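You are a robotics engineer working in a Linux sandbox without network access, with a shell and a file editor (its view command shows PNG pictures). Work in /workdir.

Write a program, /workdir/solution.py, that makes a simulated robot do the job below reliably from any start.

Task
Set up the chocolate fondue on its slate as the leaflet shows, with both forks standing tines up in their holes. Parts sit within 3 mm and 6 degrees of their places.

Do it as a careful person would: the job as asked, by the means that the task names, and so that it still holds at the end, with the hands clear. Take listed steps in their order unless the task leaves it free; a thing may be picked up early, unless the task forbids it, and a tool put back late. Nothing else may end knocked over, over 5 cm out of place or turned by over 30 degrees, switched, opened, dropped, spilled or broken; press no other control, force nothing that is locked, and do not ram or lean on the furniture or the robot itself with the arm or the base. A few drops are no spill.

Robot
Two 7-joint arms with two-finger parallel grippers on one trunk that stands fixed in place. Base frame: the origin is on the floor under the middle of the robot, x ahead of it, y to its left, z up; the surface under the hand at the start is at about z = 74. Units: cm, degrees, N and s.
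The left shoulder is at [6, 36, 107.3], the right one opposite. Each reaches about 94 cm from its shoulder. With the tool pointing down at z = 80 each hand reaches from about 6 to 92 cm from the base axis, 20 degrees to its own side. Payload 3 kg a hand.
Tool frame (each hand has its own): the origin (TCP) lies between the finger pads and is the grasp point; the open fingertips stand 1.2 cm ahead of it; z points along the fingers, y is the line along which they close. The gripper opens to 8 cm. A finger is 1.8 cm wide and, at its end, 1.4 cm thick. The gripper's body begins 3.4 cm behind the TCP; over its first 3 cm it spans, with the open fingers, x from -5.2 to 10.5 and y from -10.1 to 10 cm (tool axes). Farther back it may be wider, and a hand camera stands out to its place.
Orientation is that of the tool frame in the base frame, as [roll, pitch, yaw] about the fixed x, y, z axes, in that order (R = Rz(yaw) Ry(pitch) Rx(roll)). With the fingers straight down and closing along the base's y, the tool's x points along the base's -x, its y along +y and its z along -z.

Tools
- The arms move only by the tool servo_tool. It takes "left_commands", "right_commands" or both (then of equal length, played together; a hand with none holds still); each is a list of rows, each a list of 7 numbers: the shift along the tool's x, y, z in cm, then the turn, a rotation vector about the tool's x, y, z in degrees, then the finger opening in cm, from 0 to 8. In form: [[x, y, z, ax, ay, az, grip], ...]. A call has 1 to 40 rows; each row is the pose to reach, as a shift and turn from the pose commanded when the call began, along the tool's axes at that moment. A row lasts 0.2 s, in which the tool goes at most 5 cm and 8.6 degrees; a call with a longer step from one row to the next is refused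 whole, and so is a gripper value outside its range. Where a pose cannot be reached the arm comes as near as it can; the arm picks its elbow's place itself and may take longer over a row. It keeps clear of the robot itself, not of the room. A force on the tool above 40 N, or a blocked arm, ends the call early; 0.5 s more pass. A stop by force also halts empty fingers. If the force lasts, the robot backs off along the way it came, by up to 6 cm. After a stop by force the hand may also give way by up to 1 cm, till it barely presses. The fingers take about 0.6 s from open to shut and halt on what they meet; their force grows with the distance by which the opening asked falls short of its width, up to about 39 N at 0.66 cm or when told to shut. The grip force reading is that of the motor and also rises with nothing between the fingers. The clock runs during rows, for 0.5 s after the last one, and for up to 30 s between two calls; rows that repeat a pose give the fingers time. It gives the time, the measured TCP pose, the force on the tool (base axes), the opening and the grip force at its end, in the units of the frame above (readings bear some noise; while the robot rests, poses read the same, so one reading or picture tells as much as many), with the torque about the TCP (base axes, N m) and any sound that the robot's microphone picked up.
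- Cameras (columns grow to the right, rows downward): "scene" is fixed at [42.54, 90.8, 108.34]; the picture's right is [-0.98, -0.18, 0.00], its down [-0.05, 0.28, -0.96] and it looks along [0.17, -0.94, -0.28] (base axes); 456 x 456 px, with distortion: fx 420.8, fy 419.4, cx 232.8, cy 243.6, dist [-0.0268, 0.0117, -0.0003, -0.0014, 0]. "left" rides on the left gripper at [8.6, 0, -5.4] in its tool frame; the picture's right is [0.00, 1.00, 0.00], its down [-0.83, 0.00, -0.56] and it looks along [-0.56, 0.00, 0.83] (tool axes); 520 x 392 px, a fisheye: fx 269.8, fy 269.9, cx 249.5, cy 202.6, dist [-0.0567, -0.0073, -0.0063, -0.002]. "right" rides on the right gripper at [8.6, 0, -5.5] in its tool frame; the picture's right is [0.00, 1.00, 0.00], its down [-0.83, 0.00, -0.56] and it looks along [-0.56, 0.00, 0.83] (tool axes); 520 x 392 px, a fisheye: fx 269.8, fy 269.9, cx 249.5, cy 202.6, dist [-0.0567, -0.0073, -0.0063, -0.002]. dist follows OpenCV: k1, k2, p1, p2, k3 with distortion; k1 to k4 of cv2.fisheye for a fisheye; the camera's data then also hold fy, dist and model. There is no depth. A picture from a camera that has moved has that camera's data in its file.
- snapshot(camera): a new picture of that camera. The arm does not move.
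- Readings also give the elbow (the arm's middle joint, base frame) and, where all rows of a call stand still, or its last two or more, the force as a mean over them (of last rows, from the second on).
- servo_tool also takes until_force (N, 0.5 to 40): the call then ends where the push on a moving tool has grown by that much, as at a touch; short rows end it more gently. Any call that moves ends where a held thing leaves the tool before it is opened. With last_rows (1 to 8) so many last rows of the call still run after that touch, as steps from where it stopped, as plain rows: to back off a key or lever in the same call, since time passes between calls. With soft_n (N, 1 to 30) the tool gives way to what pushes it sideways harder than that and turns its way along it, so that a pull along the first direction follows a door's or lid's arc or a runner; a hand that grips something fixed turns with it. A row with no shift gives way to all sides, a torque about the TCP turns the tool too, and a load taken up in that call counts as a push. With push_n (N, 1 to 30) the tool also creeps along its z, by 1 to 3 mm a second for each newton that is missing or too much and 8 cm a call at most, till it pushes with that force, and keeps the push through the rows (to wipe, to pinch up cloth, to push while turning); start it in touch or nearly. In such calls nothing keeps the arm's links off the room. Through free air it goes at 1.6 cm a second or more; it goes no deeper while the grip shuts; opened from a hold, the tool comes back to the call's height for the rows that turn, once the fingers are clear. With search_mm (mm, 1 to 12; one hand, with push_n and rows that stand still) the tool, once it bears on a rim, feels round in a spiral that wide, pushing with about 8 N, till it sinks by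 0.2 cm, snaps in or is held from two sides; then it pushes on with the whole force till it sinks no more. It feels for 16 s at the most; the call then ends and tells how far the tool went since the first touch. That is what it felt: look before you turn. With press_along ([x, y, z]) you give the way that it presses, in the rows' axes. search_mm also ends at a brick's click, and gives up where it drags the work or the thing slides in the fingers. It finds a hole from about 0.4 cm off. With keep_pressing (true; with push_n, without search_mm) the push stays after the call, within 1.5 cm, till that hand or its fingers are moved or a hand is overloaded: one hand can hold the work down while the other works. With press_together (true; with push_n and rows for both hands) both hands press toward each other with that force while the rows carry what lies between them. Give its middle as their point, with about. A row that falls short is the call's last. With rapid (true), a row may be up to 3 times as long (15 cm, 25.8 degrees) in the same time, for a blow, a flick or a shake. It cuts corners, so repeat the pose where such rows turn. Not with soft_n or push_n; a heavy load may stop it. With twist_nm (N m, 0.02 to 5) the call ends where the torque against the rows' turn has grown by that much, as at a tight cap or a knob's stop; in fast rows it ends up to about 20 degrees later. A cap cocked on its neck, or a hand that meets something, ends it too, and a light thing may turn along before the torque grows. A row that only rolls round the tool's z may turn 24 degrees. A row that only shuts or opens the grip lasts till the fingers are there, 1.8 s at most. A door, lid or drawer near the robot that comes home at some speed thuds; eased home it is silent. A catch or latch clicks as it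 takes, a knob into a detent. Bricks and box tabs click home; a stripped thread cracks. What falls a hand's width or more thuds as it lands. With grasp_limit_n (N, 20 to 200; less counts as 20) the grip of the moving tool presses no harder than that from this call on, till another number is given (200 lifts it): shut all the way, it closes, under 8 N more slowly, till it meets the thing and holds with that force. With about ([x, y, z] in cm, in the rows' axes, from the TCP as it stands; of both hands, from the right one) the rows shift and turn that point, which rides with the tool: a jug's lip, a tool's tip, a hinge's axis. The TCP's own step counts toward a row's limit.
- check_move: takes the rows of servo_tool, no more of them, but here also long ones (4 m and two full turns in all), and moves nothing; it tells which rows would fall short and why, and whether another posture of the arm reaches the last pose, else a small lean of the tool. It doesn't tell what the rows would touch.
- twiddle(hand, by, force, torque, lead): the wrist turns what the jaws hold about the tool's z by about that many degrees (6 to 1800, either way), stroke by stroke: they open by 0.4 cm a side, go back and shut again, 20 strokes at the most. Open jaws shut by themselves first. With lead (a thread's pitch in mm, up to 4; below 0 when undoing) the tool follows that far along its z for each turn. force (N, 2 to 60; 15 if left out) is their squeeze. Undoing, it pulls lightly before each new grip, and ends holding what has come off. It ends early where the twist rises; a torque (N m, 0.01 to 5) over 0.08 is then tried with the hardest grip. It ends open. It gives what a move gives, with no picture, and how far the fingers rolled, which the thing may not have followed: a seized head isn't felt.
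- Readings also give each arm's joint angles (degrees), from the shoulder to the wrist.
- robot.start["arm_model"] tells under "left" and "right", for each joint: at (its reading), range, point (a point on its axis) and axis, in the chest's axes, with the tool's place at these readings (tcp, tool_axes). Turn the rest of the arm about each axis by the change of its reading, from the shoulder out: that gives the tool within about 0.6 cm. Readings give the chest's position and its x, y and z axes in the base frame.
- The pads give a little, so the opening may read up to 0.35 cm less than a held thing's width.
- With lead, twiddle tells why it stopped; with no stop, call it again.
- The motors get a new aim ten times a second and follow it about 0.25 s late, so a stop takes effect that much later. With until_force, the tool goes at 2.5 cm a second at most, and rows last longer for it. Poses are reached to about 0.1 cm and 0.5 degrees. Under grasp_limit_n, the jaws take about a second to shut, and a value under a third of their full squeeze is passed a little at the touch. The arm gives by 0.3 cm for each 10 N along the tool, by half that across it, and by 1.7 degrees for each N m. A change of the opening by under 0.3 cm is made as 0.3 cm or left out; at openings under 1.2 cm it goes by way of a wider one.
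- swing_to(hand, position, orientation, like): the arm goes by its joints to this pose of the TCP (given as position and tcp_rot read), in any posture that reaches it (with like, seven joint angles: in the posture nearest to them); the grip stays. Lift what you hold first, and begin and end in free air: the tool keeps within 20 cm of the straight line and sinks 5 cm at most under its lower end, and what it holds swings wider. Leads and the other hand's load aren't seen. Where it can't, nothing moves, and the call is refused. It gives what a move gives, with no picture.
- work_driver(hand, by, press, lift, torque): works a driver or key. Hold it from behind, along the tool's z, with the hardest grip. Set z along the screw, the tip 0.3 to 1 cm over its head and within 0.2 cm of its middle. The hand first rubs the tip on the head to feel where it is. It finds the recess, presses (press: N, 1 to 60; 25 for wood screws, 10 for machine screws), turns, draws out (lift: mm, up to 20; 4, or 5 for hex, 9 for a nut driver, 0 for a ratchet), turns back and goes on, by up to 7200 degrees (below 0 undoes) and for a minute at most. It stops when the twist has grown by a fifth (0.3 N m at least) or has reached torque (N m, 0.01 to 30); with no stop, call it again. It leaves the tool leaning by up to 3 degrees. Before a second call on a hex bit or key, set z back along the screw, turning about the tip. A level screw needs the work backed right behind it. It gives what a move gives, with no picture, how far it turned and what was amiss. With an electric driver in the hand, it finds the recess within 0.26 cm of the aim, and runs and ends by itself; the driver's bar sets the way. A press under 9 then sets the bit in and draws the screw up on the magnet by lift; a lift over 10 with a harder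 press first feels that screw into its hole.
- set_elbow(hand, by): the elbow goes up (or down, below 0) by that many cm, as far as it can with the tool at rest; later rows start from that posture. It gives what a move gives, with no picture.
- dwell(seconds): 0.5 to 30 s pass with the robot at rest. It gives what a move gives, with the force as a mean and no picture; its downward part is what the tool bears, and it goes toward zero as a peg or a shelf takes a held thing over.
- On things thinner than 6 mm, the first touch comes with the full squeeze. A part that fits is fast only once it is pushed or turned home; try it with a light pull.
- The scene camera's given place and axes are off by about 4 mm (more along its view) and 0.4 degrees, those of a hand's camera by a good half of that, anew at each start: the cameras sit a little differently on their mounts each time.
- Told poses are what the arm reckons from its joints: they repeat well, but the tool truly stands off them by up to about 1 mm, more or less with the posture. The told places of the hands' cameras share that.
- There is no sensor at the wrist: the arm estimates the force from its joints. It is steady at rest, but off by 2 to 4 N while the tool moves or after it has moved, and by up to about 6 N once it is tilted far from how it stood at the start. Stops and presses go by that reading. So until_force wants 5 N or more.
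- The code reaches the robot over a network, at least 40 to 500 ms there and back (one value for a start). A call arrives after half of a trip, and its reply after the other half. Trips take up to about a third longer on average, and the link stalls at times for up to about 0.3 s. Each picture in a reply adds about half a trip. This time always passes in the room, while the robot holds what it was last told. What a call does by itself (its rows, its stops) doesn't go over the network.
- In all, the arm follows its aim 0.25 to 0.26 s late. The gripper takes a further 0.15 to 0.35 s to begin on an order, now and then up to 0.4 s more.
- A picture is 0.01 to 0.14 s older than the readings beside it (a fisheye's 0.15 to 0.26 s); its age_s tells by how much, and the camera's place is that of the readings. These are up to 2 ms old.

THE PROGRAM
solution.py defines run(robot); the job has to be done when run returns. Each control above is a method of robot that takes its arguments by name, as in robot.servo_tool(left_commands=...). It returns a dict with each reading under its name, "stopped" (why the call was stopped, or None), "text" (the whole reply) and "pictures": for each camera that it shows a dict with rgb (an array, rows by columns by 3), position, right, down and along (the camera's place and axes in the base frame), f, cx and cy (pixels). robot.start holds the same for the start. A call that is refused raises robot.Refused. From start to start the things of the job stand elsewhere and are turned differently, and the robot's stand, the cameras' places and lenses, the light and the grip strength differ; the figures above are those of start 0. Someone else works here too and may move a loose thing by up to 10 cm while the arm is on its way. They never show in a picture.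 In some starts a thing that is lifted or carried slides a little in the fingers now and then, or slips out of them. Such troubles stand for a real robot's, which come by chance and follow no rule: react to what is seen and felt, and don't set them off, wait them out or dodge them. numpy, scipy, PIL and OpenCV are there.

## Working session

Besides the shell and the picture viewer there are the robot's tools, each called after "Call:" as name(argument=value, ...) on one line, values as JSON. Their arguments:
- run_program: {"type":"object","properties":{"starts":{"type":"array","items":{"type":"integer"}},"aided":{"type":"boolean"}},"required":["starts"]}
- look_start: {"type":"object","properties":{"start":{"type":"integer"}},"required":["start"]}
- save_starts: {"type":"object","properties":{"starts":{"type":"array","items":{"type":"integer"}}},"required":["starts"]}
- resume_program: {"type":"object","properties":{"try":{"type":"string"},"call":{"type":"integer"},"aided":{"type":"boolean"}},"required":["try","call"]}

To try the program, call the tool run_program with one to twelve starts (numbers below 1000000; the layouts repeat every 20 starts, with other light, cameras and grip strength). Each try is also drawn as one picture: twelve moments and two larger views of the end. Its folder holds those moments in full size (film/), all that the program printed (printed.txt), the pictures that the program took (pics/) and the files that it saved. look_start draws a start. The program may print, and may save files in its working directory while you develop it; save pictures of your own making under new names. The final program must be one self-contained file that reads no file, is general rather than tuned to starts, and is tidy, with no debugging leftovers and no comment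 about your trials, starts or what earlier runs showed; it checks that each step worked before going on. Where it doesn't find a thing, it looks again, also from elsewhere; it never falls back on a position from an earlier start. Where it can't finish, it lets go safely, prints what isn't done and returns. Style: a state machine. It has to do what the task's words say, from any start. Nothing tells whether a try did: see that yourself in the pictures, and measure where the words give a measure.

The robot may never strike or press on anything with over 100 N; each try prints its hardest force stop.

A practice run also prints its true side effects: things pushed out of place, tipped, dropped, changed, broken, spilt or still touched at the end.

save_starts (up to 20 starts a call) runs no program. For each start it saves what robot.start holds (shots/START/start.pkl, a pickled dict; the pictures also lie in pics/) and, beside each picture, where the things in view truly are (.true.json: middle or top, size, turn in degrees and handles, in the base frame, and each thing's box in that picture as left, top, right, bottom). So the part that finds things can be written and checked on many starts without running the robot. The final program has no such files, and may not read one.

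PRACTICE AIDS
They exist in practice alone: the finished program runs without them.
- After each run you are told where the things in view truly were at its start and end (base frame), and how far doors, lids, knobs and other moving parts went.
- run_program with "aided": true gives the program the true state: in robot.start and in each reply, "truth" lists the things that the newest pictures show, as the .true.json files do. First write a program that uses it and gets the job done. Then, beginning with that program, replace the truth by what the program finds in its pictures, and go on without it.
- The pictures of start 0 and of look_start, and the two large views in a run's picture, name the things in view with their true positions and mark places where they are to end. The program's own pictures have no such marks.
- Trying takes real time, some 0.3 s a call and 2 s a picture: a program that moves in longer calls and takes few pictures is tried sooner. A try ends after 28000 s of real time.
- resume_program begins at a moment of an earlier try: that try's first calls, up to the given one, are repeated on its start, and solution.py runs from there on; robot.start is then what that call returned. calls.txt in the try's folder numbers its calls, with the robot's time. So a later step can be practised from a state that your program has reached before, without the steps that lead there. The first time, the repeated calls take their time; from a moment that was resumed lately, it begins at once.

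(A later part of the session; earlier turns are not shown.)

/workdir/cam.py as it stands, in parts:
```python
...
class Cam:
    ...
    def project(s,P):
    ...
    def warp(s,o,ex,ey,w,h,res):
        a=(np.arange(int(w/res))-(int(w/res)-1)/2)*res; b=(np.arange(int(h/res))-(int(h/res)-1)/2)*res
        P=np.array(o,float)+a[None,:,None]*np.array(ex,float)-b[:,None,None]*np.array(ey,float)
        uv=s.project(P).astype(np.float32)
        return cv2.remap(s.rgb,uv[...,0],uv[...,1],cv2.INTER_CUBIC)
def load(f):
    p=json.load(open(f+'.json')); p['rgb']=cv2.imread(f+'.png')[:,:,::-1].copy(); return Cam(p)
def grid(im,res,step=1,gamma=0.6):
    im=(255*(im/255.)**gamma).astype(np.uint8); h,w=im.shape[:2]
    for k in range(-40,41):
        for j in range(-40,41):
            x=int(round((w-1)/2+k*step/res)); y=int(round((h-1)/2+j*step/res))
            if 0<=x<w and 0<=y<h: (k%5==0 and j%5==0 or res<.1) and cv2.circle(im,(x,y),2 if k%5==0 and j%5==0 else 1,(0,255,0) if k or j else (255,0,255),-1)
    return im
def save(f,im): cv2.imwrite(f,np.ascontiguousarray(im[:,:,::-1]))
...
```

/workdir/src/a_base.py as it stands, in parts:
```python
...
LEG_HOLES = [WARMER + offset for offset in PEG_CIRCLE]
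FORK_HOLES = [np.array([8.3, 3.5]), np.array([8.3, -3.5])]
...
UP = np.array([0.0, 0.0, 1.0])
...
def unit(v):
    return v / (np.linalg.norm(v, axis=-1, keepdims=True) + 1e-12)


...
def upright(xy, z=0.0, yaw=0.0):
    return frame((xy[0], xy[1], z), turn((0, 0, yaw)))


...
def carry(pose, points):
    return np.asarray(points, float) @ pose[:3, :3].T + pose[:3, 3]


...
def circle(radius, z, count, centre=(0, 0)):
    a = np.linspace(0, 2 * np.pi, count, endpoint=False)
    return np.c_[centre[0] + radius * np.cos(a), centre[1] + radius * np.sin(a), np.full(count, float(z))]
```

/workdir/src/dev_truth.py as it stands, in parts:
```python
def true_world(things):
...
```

```bash
cd /workdir; sed 's/: the force on the tool changed.*//; s/stopped in row/STOP/; s/  */ /g' runs/005_start2/printed.txt | head -76 | cut -c1-260
```

```text
candle left [-61. 0. 0.] [-49. 0. 0.]
 hover t51.9 err [ 0.08 0.04 -0.01] F [ 1. -0.3 1.3] w 6.4 
 at t55.6 err [0.08 0.02 0.04] F [-0.1 -0.6 0.2] w 6.4 
 shut t59.6 err [0.07 0.01 0.04] F [-0.15 -0.54 0.24] w 3.67 
 lift t61.7 err [0.02 0.05 0.01] F [ 1.8 -0.8 -0.7] w 3.67 
 over t66.3 err [-0. 0.03 0. ] F [-0.1 -0.7 -0.2] w 3.67 
 settled [-0. 0.03 0. ]
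 truth [([64.3, 4.3, 77.9], 26.0, 0, [77.0, 78.8])] [64.33 4.24 75.6 ]
 down t69.9 err [0. 0. 0.] F [-0.1 -0.6 -0.4] w 3.67 STOP 11 (left hand)
 off [ 0.07 -0.02 -0.18]
 open t71.8 err [0. 0. 0.] F [-0.01 0.24 -0.01] w 6.38 
 truth [([64.4, 4.3, 76.3], 26.0, 0, [75.4, 77.2])]
leg0 left [-31. 0. 0.] [-49. 0. 0.]
 hover t78.1 err [-0.01 0.03 -0.03] F [ 1.1 -1.5 -0.5] w 3.58 
 at t81.8 err [0.04 0.07 0.01] F [ 1.2 -2.4 -0.3] w 3.58 
 shut t84.3 err [0.04 0.08 0.02] F [ 1.09 -2.3 -0.2 ] w 1.38 
 lift t86.4 err [ 0.03 0. -0.03] F [ 0.7 -2. -1.1] w 1.38 
 over t91.6 err [-0. 0.07 -0.02] F [ 1.7 0.5 -0.3] w 1.38 
 settled [-0.04 -0.06 -0.07]
 truth [([68.7, 2.7, 80.8], -125.0, 0, [76.9, 84.7])] [68.68 2.74 75.1 ]
 down t101.7 err [0. 0. 0.] F [ 1.4 -1.8 0.5] w 1.38 STOP 12 (left hand)
 off [-0.01 -0.06 0.05]
 open t103.4 err [ 0. 0. -0.01] F [ 1.4 -1.86 0.45] w 3.58 
 truth [([68.7, 2.7, 79.0], -126.0, 0, [75.1, 82.9])]
leg1 left [-61. 8. 0.] [-94. 8. 0.]
 hover t110.4 err [-0. 0.06 0.03] F [-0.1 -1.8 0.3] w 3.58 
 at t114.0 err [-0.04 -0. -0.04] F [ 0.4 -1.6 0.7] w 3.58 
 shut t116.5 err [-0.04 -0.01 -0.02] F [ 0.36 -1.43 0.78] w 1.4 
 lift t118.6 err [-0.05 0.02 0.09] F [ 1.3 -1.5 -2.9] w 1.4 
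 over t124.3 err [ 0.05 0.07 -0.05] F [ 0.6 -3. -1.4] w 1.4 
 settled [ 0.04 -0.03 -0.03]
 truth [([63.5, 8.7, 80.9], -140.0, 0, [77.0, 84.8])] [63.45 8.75 75.1 ]
 down t133.3 err [0. 0. 0.] F [ 0.1 -1.9 -1.6] w 1.4 STOP 8 (left hand)
 off [0.02 0.05 0.81]
 search [-0.66 -0.33 -0.1 ] ['t: 148.8', 'the left tool went since the first touch: [-0.73, -0.35, -0.09]']
 open t151.1 err [0. 0.01 0. ] F [ 0.81 -2.01 -0.01] w 3.6 
 truth [([62.9, 8.7, 79.0], -134.0, 0, [75.1, 82.9])]
leg2 left [-16. 15. 0.] [-94. 15. 0.]
 hover t159.0 err [-0.05 0.01 -0.74] F [ 0.4 -1.1 1. ] w 3.6 
 at t162.7 err [-0.06 0. -0.69] F [ 0.5 -1.5 0.5] w 3.6 
 shut t165.2 err [-0.06 0. -0.69] F [ 0.54 -1.53 0.48] w 1.4 
 lift t167.3 err [-0.06 0.02 -0.74] F [-0.5 -3.1 -1. ] w 1.4 
 over t173.5 err [-0.19 0. -0.61] F [-0.5 -2.4 -1.3] w 1.4 
 settled [-0.03 -0.06 0.01]
 truth [([60.8, 1.1, 81.6], 176.0, 1, [77.7, 85.5])] [60.86 1.22 75.1 ]
 down t183.2 err [0. 0. 0.] F [-0.3 -1.8 -0.5] w 1.4 STOP 11 (left hand)
 off [ 0.01 -0.04 0.2 ]
 open t185.1 err [0. 0. 0.] F [-0.32 -2.04 -0.39] w 3.6 
 truth [([60.5, 1.1, 79.0], -179.0, 0, [75.1, 82.9])]
ring right [38. 0. 0.] [71. 0. 0.]
 hover t199.6 err [ 0.03 -0. 0.16] F [ 1.2 1.2 -0.5] w 4.99 
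 at t203.2 err [ 0.1 -0.01 0.14] F [ 0.2 -0.7 0.4] w 4.99 
 shut t205.8 err [ 0.1 -0.01 0.14] F [ 0.23 -0.82 0.42] w 2.77 
 lift t207.9 err [0.08 0.03 0.12] F [-0.4 0.2 -1.7] w 2.77 
 over t213.2 err [0.06 0.02 0.06] F [-0.4 -0.1 -2. ] w 2.77 
 settled [ 0.01 -0.02 -0.01]
 truth [([64.3, 4.2, 84.2], -79.0, 0, [83.7, 84.8])] [64.33 4.24 82. ]
 down t219.1 err [0. 0. 0.] F [-0.1 0.2 -0.4] w 2.77 STOP 7 (right hand)
 off [ 0.05 -0.02 1.04]
 search [ 0.1 -0.17 1.05] ['t: 236.6', 'the right tool went since the first touch: [-0.02, -0.16, 0.02]']
 open t239.4 err [-0.02 0.01 0. ] F [ 0.51 -0.18 -0.39] w 4.96 
 truth [([64.4, 4.1, 83.4], -79.0, 0, [82.9, 83.9])]
pot left [-85. 0. 0.] [11. 0. 0.]
 hover t252.8 err [-0.13 -0.1 0.18] F [ 1. 0.1 -0.3] w 3.0 
 at t256.6 err [-0.1 -0.2 0.17] F [ 0.7 -1.5 -0.3] w 3.0 
 shut t259.2 err [-0.1 -0.19 0.21] F [ 0.37 -1.24 0.11] w 0.63 
 lift t261.3 err [-0.11 -0.17 0.18] F [ 1.5 -1.1 -3.6] w 0.61 
 over t268.6 err [-0.21 -0.12 0.14] F [ 0. -1.2 -2.9] w 0.61 
 settled [-0.07 -0.03 0.04]
 truth [([61.8, 3.8, 87.0], -77.0, 1, [84.0, 89.9])] [64.33 4.24 83. ]
 down t276.9 err [0. 0. 0.] F [ 0. -1.3 -1.6] w 0.61 STOP 4 (left hand)
 off [-0.04 -0.01 1.1 ]
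 open t278.8 err [0. 0. 0.01] F [ 0.07 -1.17 0.39] w 3.01 
 truth [([61.8, 3.6, 86.4], -77.0, 6, [82.9, 89.9])]
fork0 right [74. 0. 0.] [101. 0. 0.]
 hover t290.4 err [ 0.12 -0.09 -0.35] F [ 0.7 0.3 -0.1] w 2.37 
```

View /workdir/runs/005_start2/film.png

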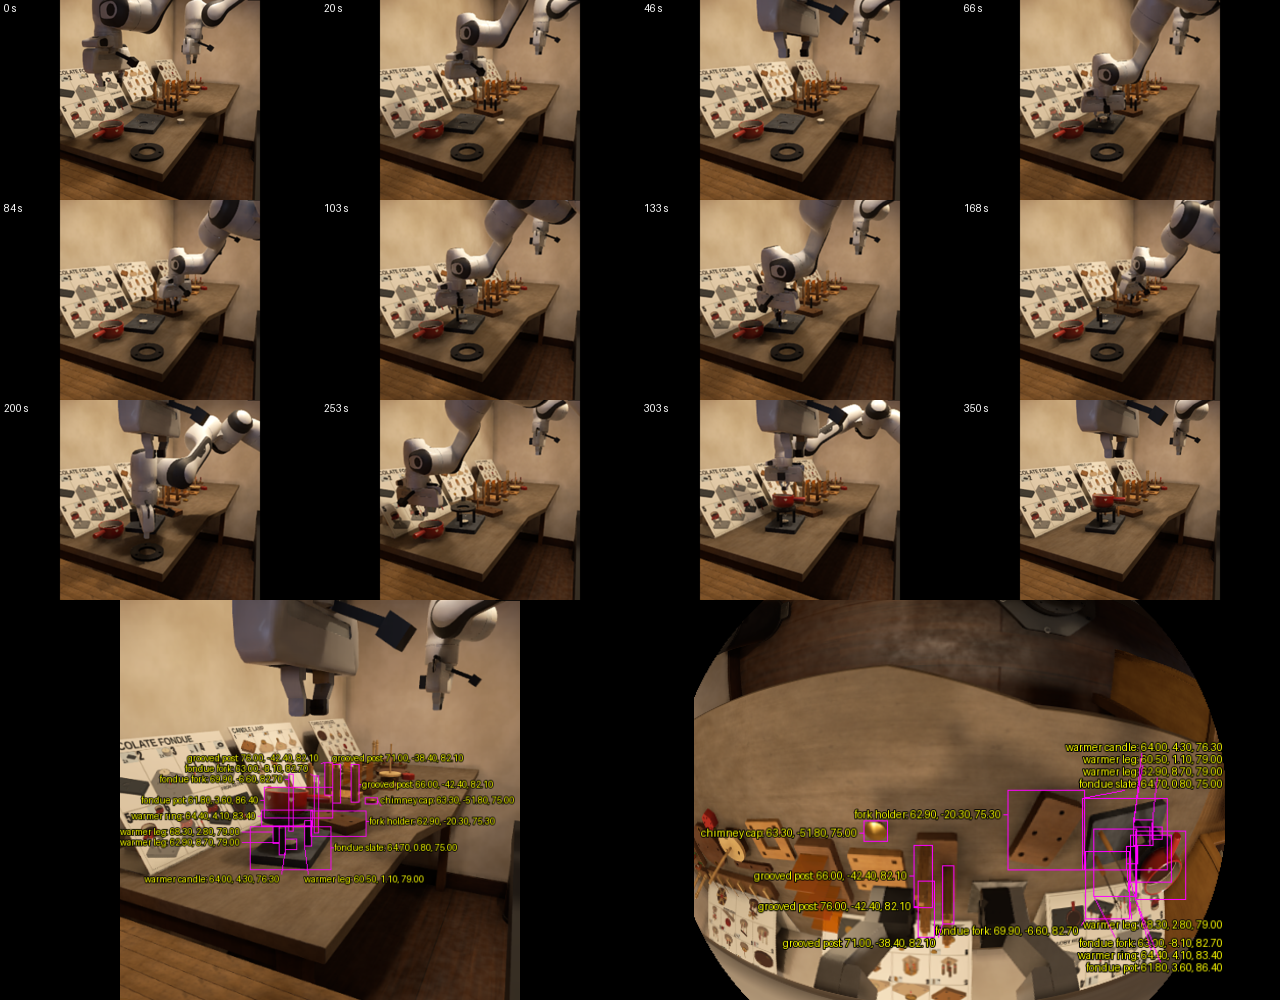

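```bash
cd /workdir; cat > show.py <<'E'
import pickle,sys,cv2,numpy as np
L=pickle.load(open(sys.argv[1]+'/log.pkl','rb')); cols=int(sys.argv[2]); sc=float(sys.argv[3])
ims=[]
for k in sys.argv[4:]:
    e=L[int(k)]; im=(255*(e['pic']['rgb'][::-1,::-1,::-1]/255.)**.7).astype(np.uint8); im=cv2.resize(im,None,fx=sc,fy=sc,interpolation=cv2.INTER_CUBIC)
    cv2.putText(im,f"{k} {e['tag']} {e.get('kind','')}",(5,18),0,.6,(0,255,0),1); ims.append(im)
while len(ims)%cols: ims.append(np.zeros_like(ims[0]))
cv2.imwrite('tmp/a.png',np.vstack([np.hstack(ims[r:r+cols]) for r in range(0,len(ims),cols)]))
E
python3 show.py runs/005_start2 4 1 8 11 18 19 21 28 31 33 36 38 39 41
```

```text
(no output)
```

View /workdir/tmp/a.png

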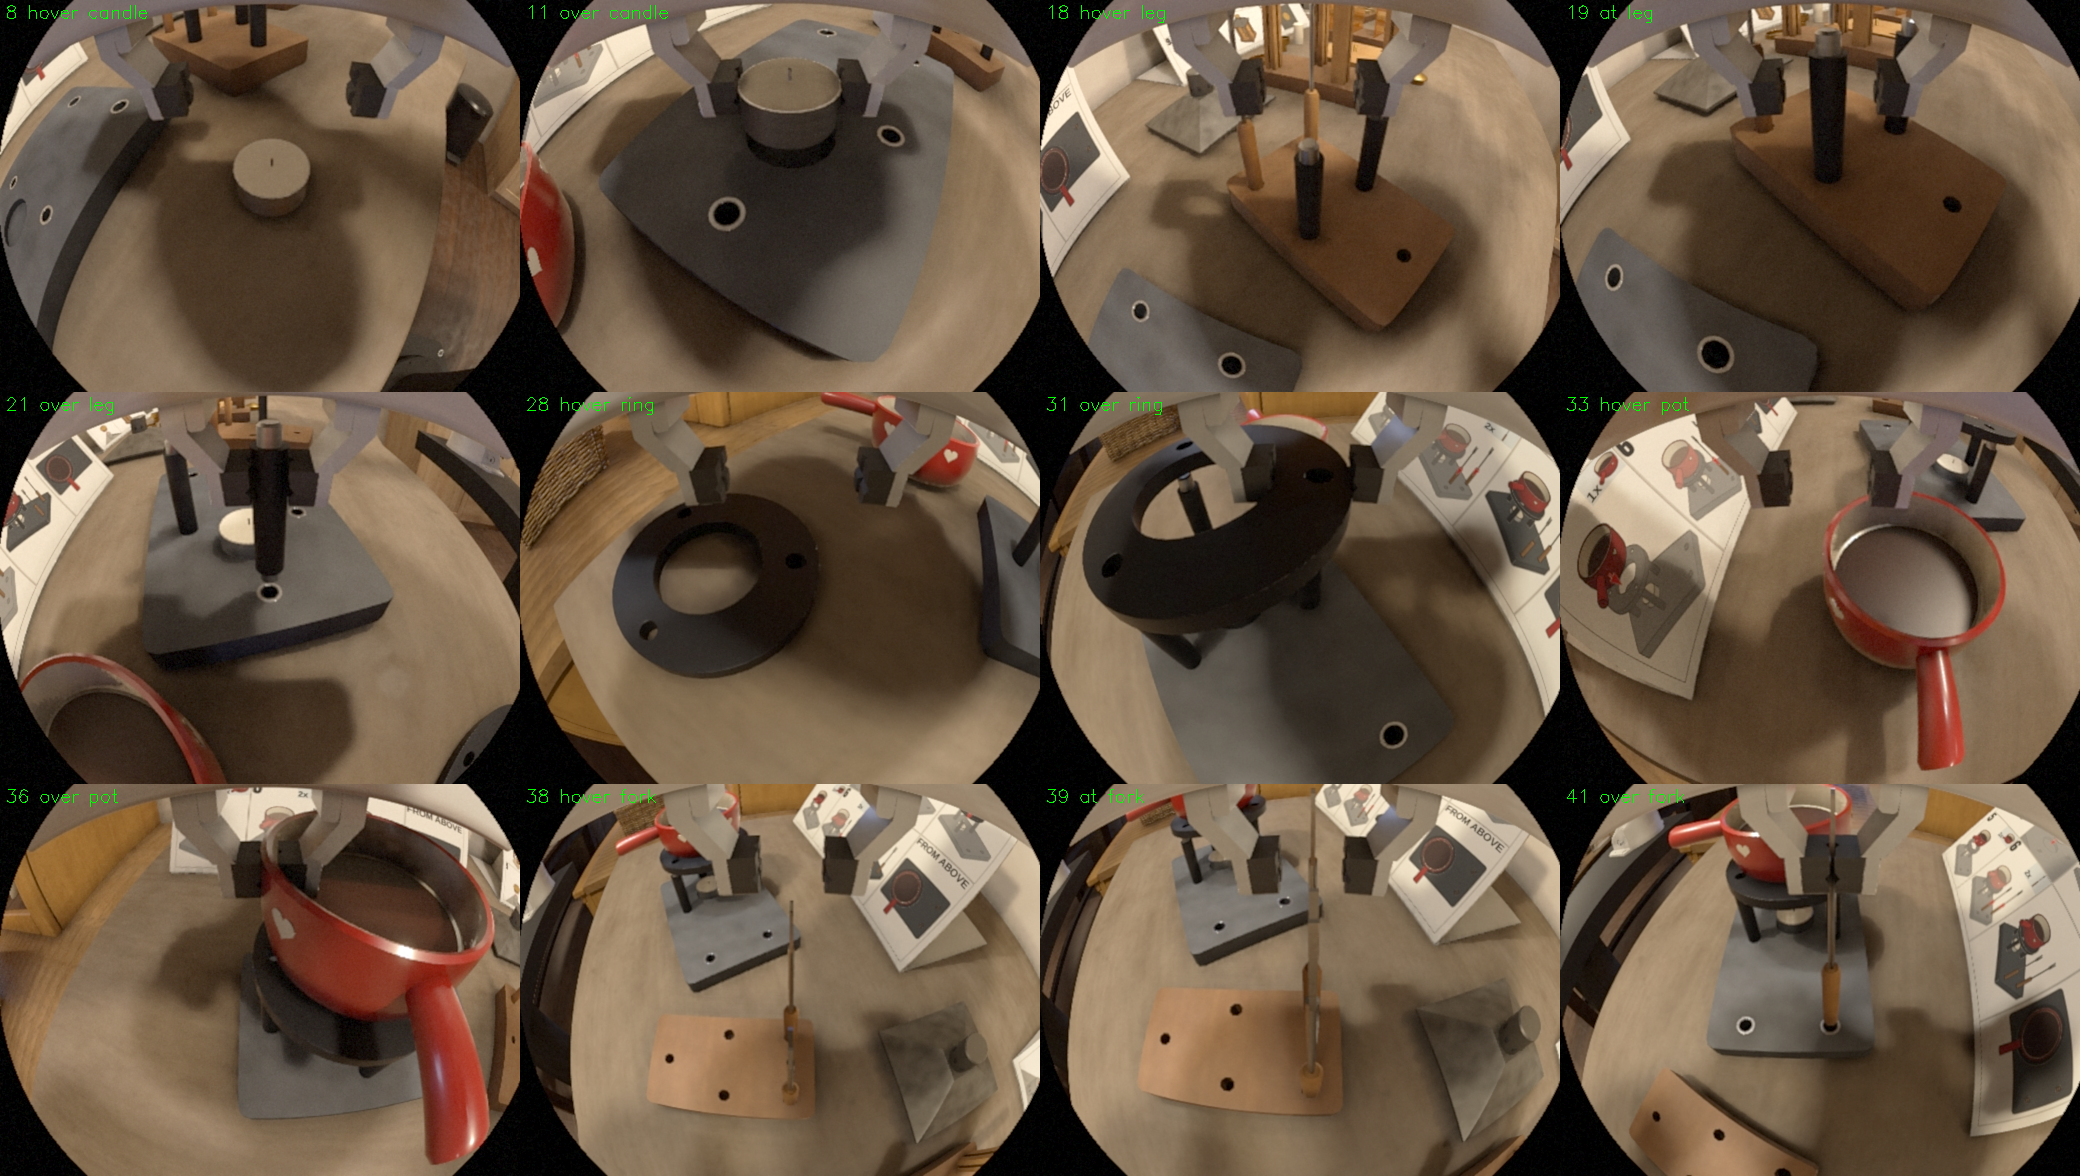

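```bash
cd /workdir; cat > t6.py <<'E'
import json,pickle
from cam import *
for f in ['a_base','dev_truth']: exec(open(f'src/{f}.py').read())
def feat(rgb):
    l=np.log(rgb.astype(np.float32)+4); return np.stack([l[...,0]-l[...,1],l[...,1]-l[...,2],l.mean(-1)],-1)
acc={}
for i in range(20):
    th={}
    for cam in ['scene','left','right']:
        for t in json.load(open(f'shots/{i}/pics/000_{cam}.true.json'))['things']: th[(t['name'],tuple(t['centre']))]=t
    w=true_world(th.values()); s=pickle.load(open(f'shots/{i}/start.pkl','rb'))
    for h in ('left','right'):
        c=Cam(s['pictures'][h]); F=feat(cv2.GaussianBlur(c.rgb,(0,0),.8))
        def samp(P):
            uv=c.project(P); ok=(uv[:,1]>3)&(uv[:,1]<265)&(np.linalg.norm(uv-c.c,axis=1)<250)&(uv[:,0]>0)&(uv[:,0]<519); uv=uv[ok].round().astype(int); return F[uv[:,1],uv[:,0]]
        g=np.array([[x,y,74] for x in range(48,82) for y in range(-28,26)],float); T=samp(g); ref=np.median(T,0)
        acc.setdefault('ref',[]).append(ref[None])
        free=np.ones(len(g),bool)
        for k,r in(('slate',14),('holder',15),('pot',13),('ring',7),('candle',4)): free&=np.linalg.norm(g[:,:2]-w[k][:2,3],axis=1)>r
        sets={'table':g[free],'slate':carry(w['slate'],[[x,y,2] for x in (-9,-6.5,1,3,5) for y in(-6,-2,2,6)]),'ring':carry(w['ring'],circle(3.7,1,20)),'candle':carry(w['candle'],circle(1,1.6,8)),'pot':carry(w['pot'],[[0,-y,5] for y in(6,7,8,9)]),'rim':carry(w['pot'],circle(4.85,5.7,20)),'holder':carry(w['holder'],[[x,y,2.6] for x in(-3.5,0,3.5) for y in(-6.8,-3,3)])}
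        for k,P in sets.items():
            v=samp(P)
            if len(v): acc.setdefault(k,[]).append(v-ref)
np.set_printoptions(precision=2,suppress=True,linewidth=200)
for k,v in acc.items():
    a=np.vstack(v); m=np.array([np.median(x,0) for x in v]); print(k,[np.percentile(a[:,j],[2,10,50,90,98]) for j in range(3)],'\n     medians',m.min(0),m.max(0))
E
python3 t6.py | sed 's/array//g'
```

```text
ref [([0.18, 0.2 , 0.24, 0.28, 0.31]), ([0.3 , 0.33, 0.36, 0.39, 0.41]), ([4.07, 4.18, 4.36, 4.53, 4.63])] 
     medians [0.18 0.28 4.01] [0.31 0.47 4.65]
table [([-0.04, -0.02,  0.  ,  0.03,  0.14]), ([-0.06, -0.03,  0.  ,  0.06,  0.18]), ([-0.62, -0.19,  0.16,  0.37,  0.49])] 
     medians [-0.01 -0.01  0.01] [0.01 0.02 0.35]
slate [([-0.19, -0.18, -0.16, -0.14, -0.13]), ([-0.28, -0.26, -0.24, -0.22, -0.21]), ([-0.25, -0.17, -0.01,  0.1 ,  0.19])] 
     medians [-0.18 -0.26 -0.15] [-0.15 -0.23  0.11]
ring [([-0.19, -0.15, -0.1 , -0.01,  0.05]), ([-0.37, -0.31, -0.21, -0.12, -0.02]), ([-1.48, -1.28, -0.79, -0.2 ,  0.08])] 
     medians [-0.17 -0.35 -1.44] [ 0.01 -0.12 -0.01]
candle [([-0.28, -0.24, -0.15, -0.13, -0.11]), ([-0.27, -0.22, -0.17, -0.14, -0.14]), ([0.63, 0.81, 1.  , 1.14, 1.17])] 
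     medians [-0.28 -0.28  0.79] [-0.11 -0.14  1.18]
pot [([0.29, 0.44, 0.78, 1.05, 1.13]), ([-0.14, -0.1 ,  0.01,  0.1 ,  0.15]), ([-0.7 , -0.45, -0.08,  0.21,  0.39])] 
     medians [ 0.32 -0.1  -0.72] [1.13 0.11 0.34]
rim [([0.02, 0.12, 0.36, 0.78, 1.03]), ([-0.2 , -0.1 ,  0.  ,  0.2 ,  0.38]), ([-0.98, -0.55, -0.03,  0.34,  0.59])] 
     medians [ 0.18 -0.05 -0.74] [0.76 0.2  0.36]
holder [([0.08, 0.13, 0.17, 0.22, 0.29]), ([-0.01,  0.1 ,  0.18,  0.26,  0.37]), ([-1.81, -0.83, -0.16,  0.04,  0.12])] 
     medians [ 0.14  0.11 -0.74] [0.21 0.26 0.05]
```

```bash
cd /workdir; cat > t7.py <<'E'
import json,pickle
from cam import *
for f in ['a_base','dev_truth']: exec(open(f'src/{f}.py').read())
L=pickle.load(open('runs/005_start2/log.pkl','rb'))
S=upright((65,.8),74,-79)
ims=[]
for k,h in [(3,LEG_HOLES[0]),(6,LEG_HOLES[2]),(11,LEG_HOLES[0]),(19,FORK_HOLES[1]),(21,LEG_HOLES[1]),(31,FORK_HOLES[1]),(41,FORK_HOLES[1]),(6,FORK_HOLES[0])]:
    c=Cam(L[k]['pic']); P=carry(S,[*h,2]); f=unit((P-c.p)*(1,1,0))
    ims.append(grid(c.warp(P,np.cross(f,UP),f,2.4,2.4,.01),.01,step=.5,gamma=.6))
top=np.hstack(ims); ims=[]
for k,sz,res,dz in [(21,9,.0125,-2.2),(26,9,.0125,-2.2),(16,9,.0125,-2.2),(41,18,.025,-6),(46,18,.025,-6),(11,9,.0125,0)]:
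    e=L[k]; c=Cam(e['pic']); P=e['pose'][:3,3]+UP*dz; f=unit((P-c.p)*(1,1,0))
    ims.append(grid(c.warp(P,np.cross(f,UP),UP,320*res+1e-6,sz+1e-6,res),res,step=.5 if sz<10 else 1,gamma=.5))
save('tmp/a.png',np.vstack([top,np.hstack(ims)]))
E
python3 t7.py
```

```text
(no output)
```

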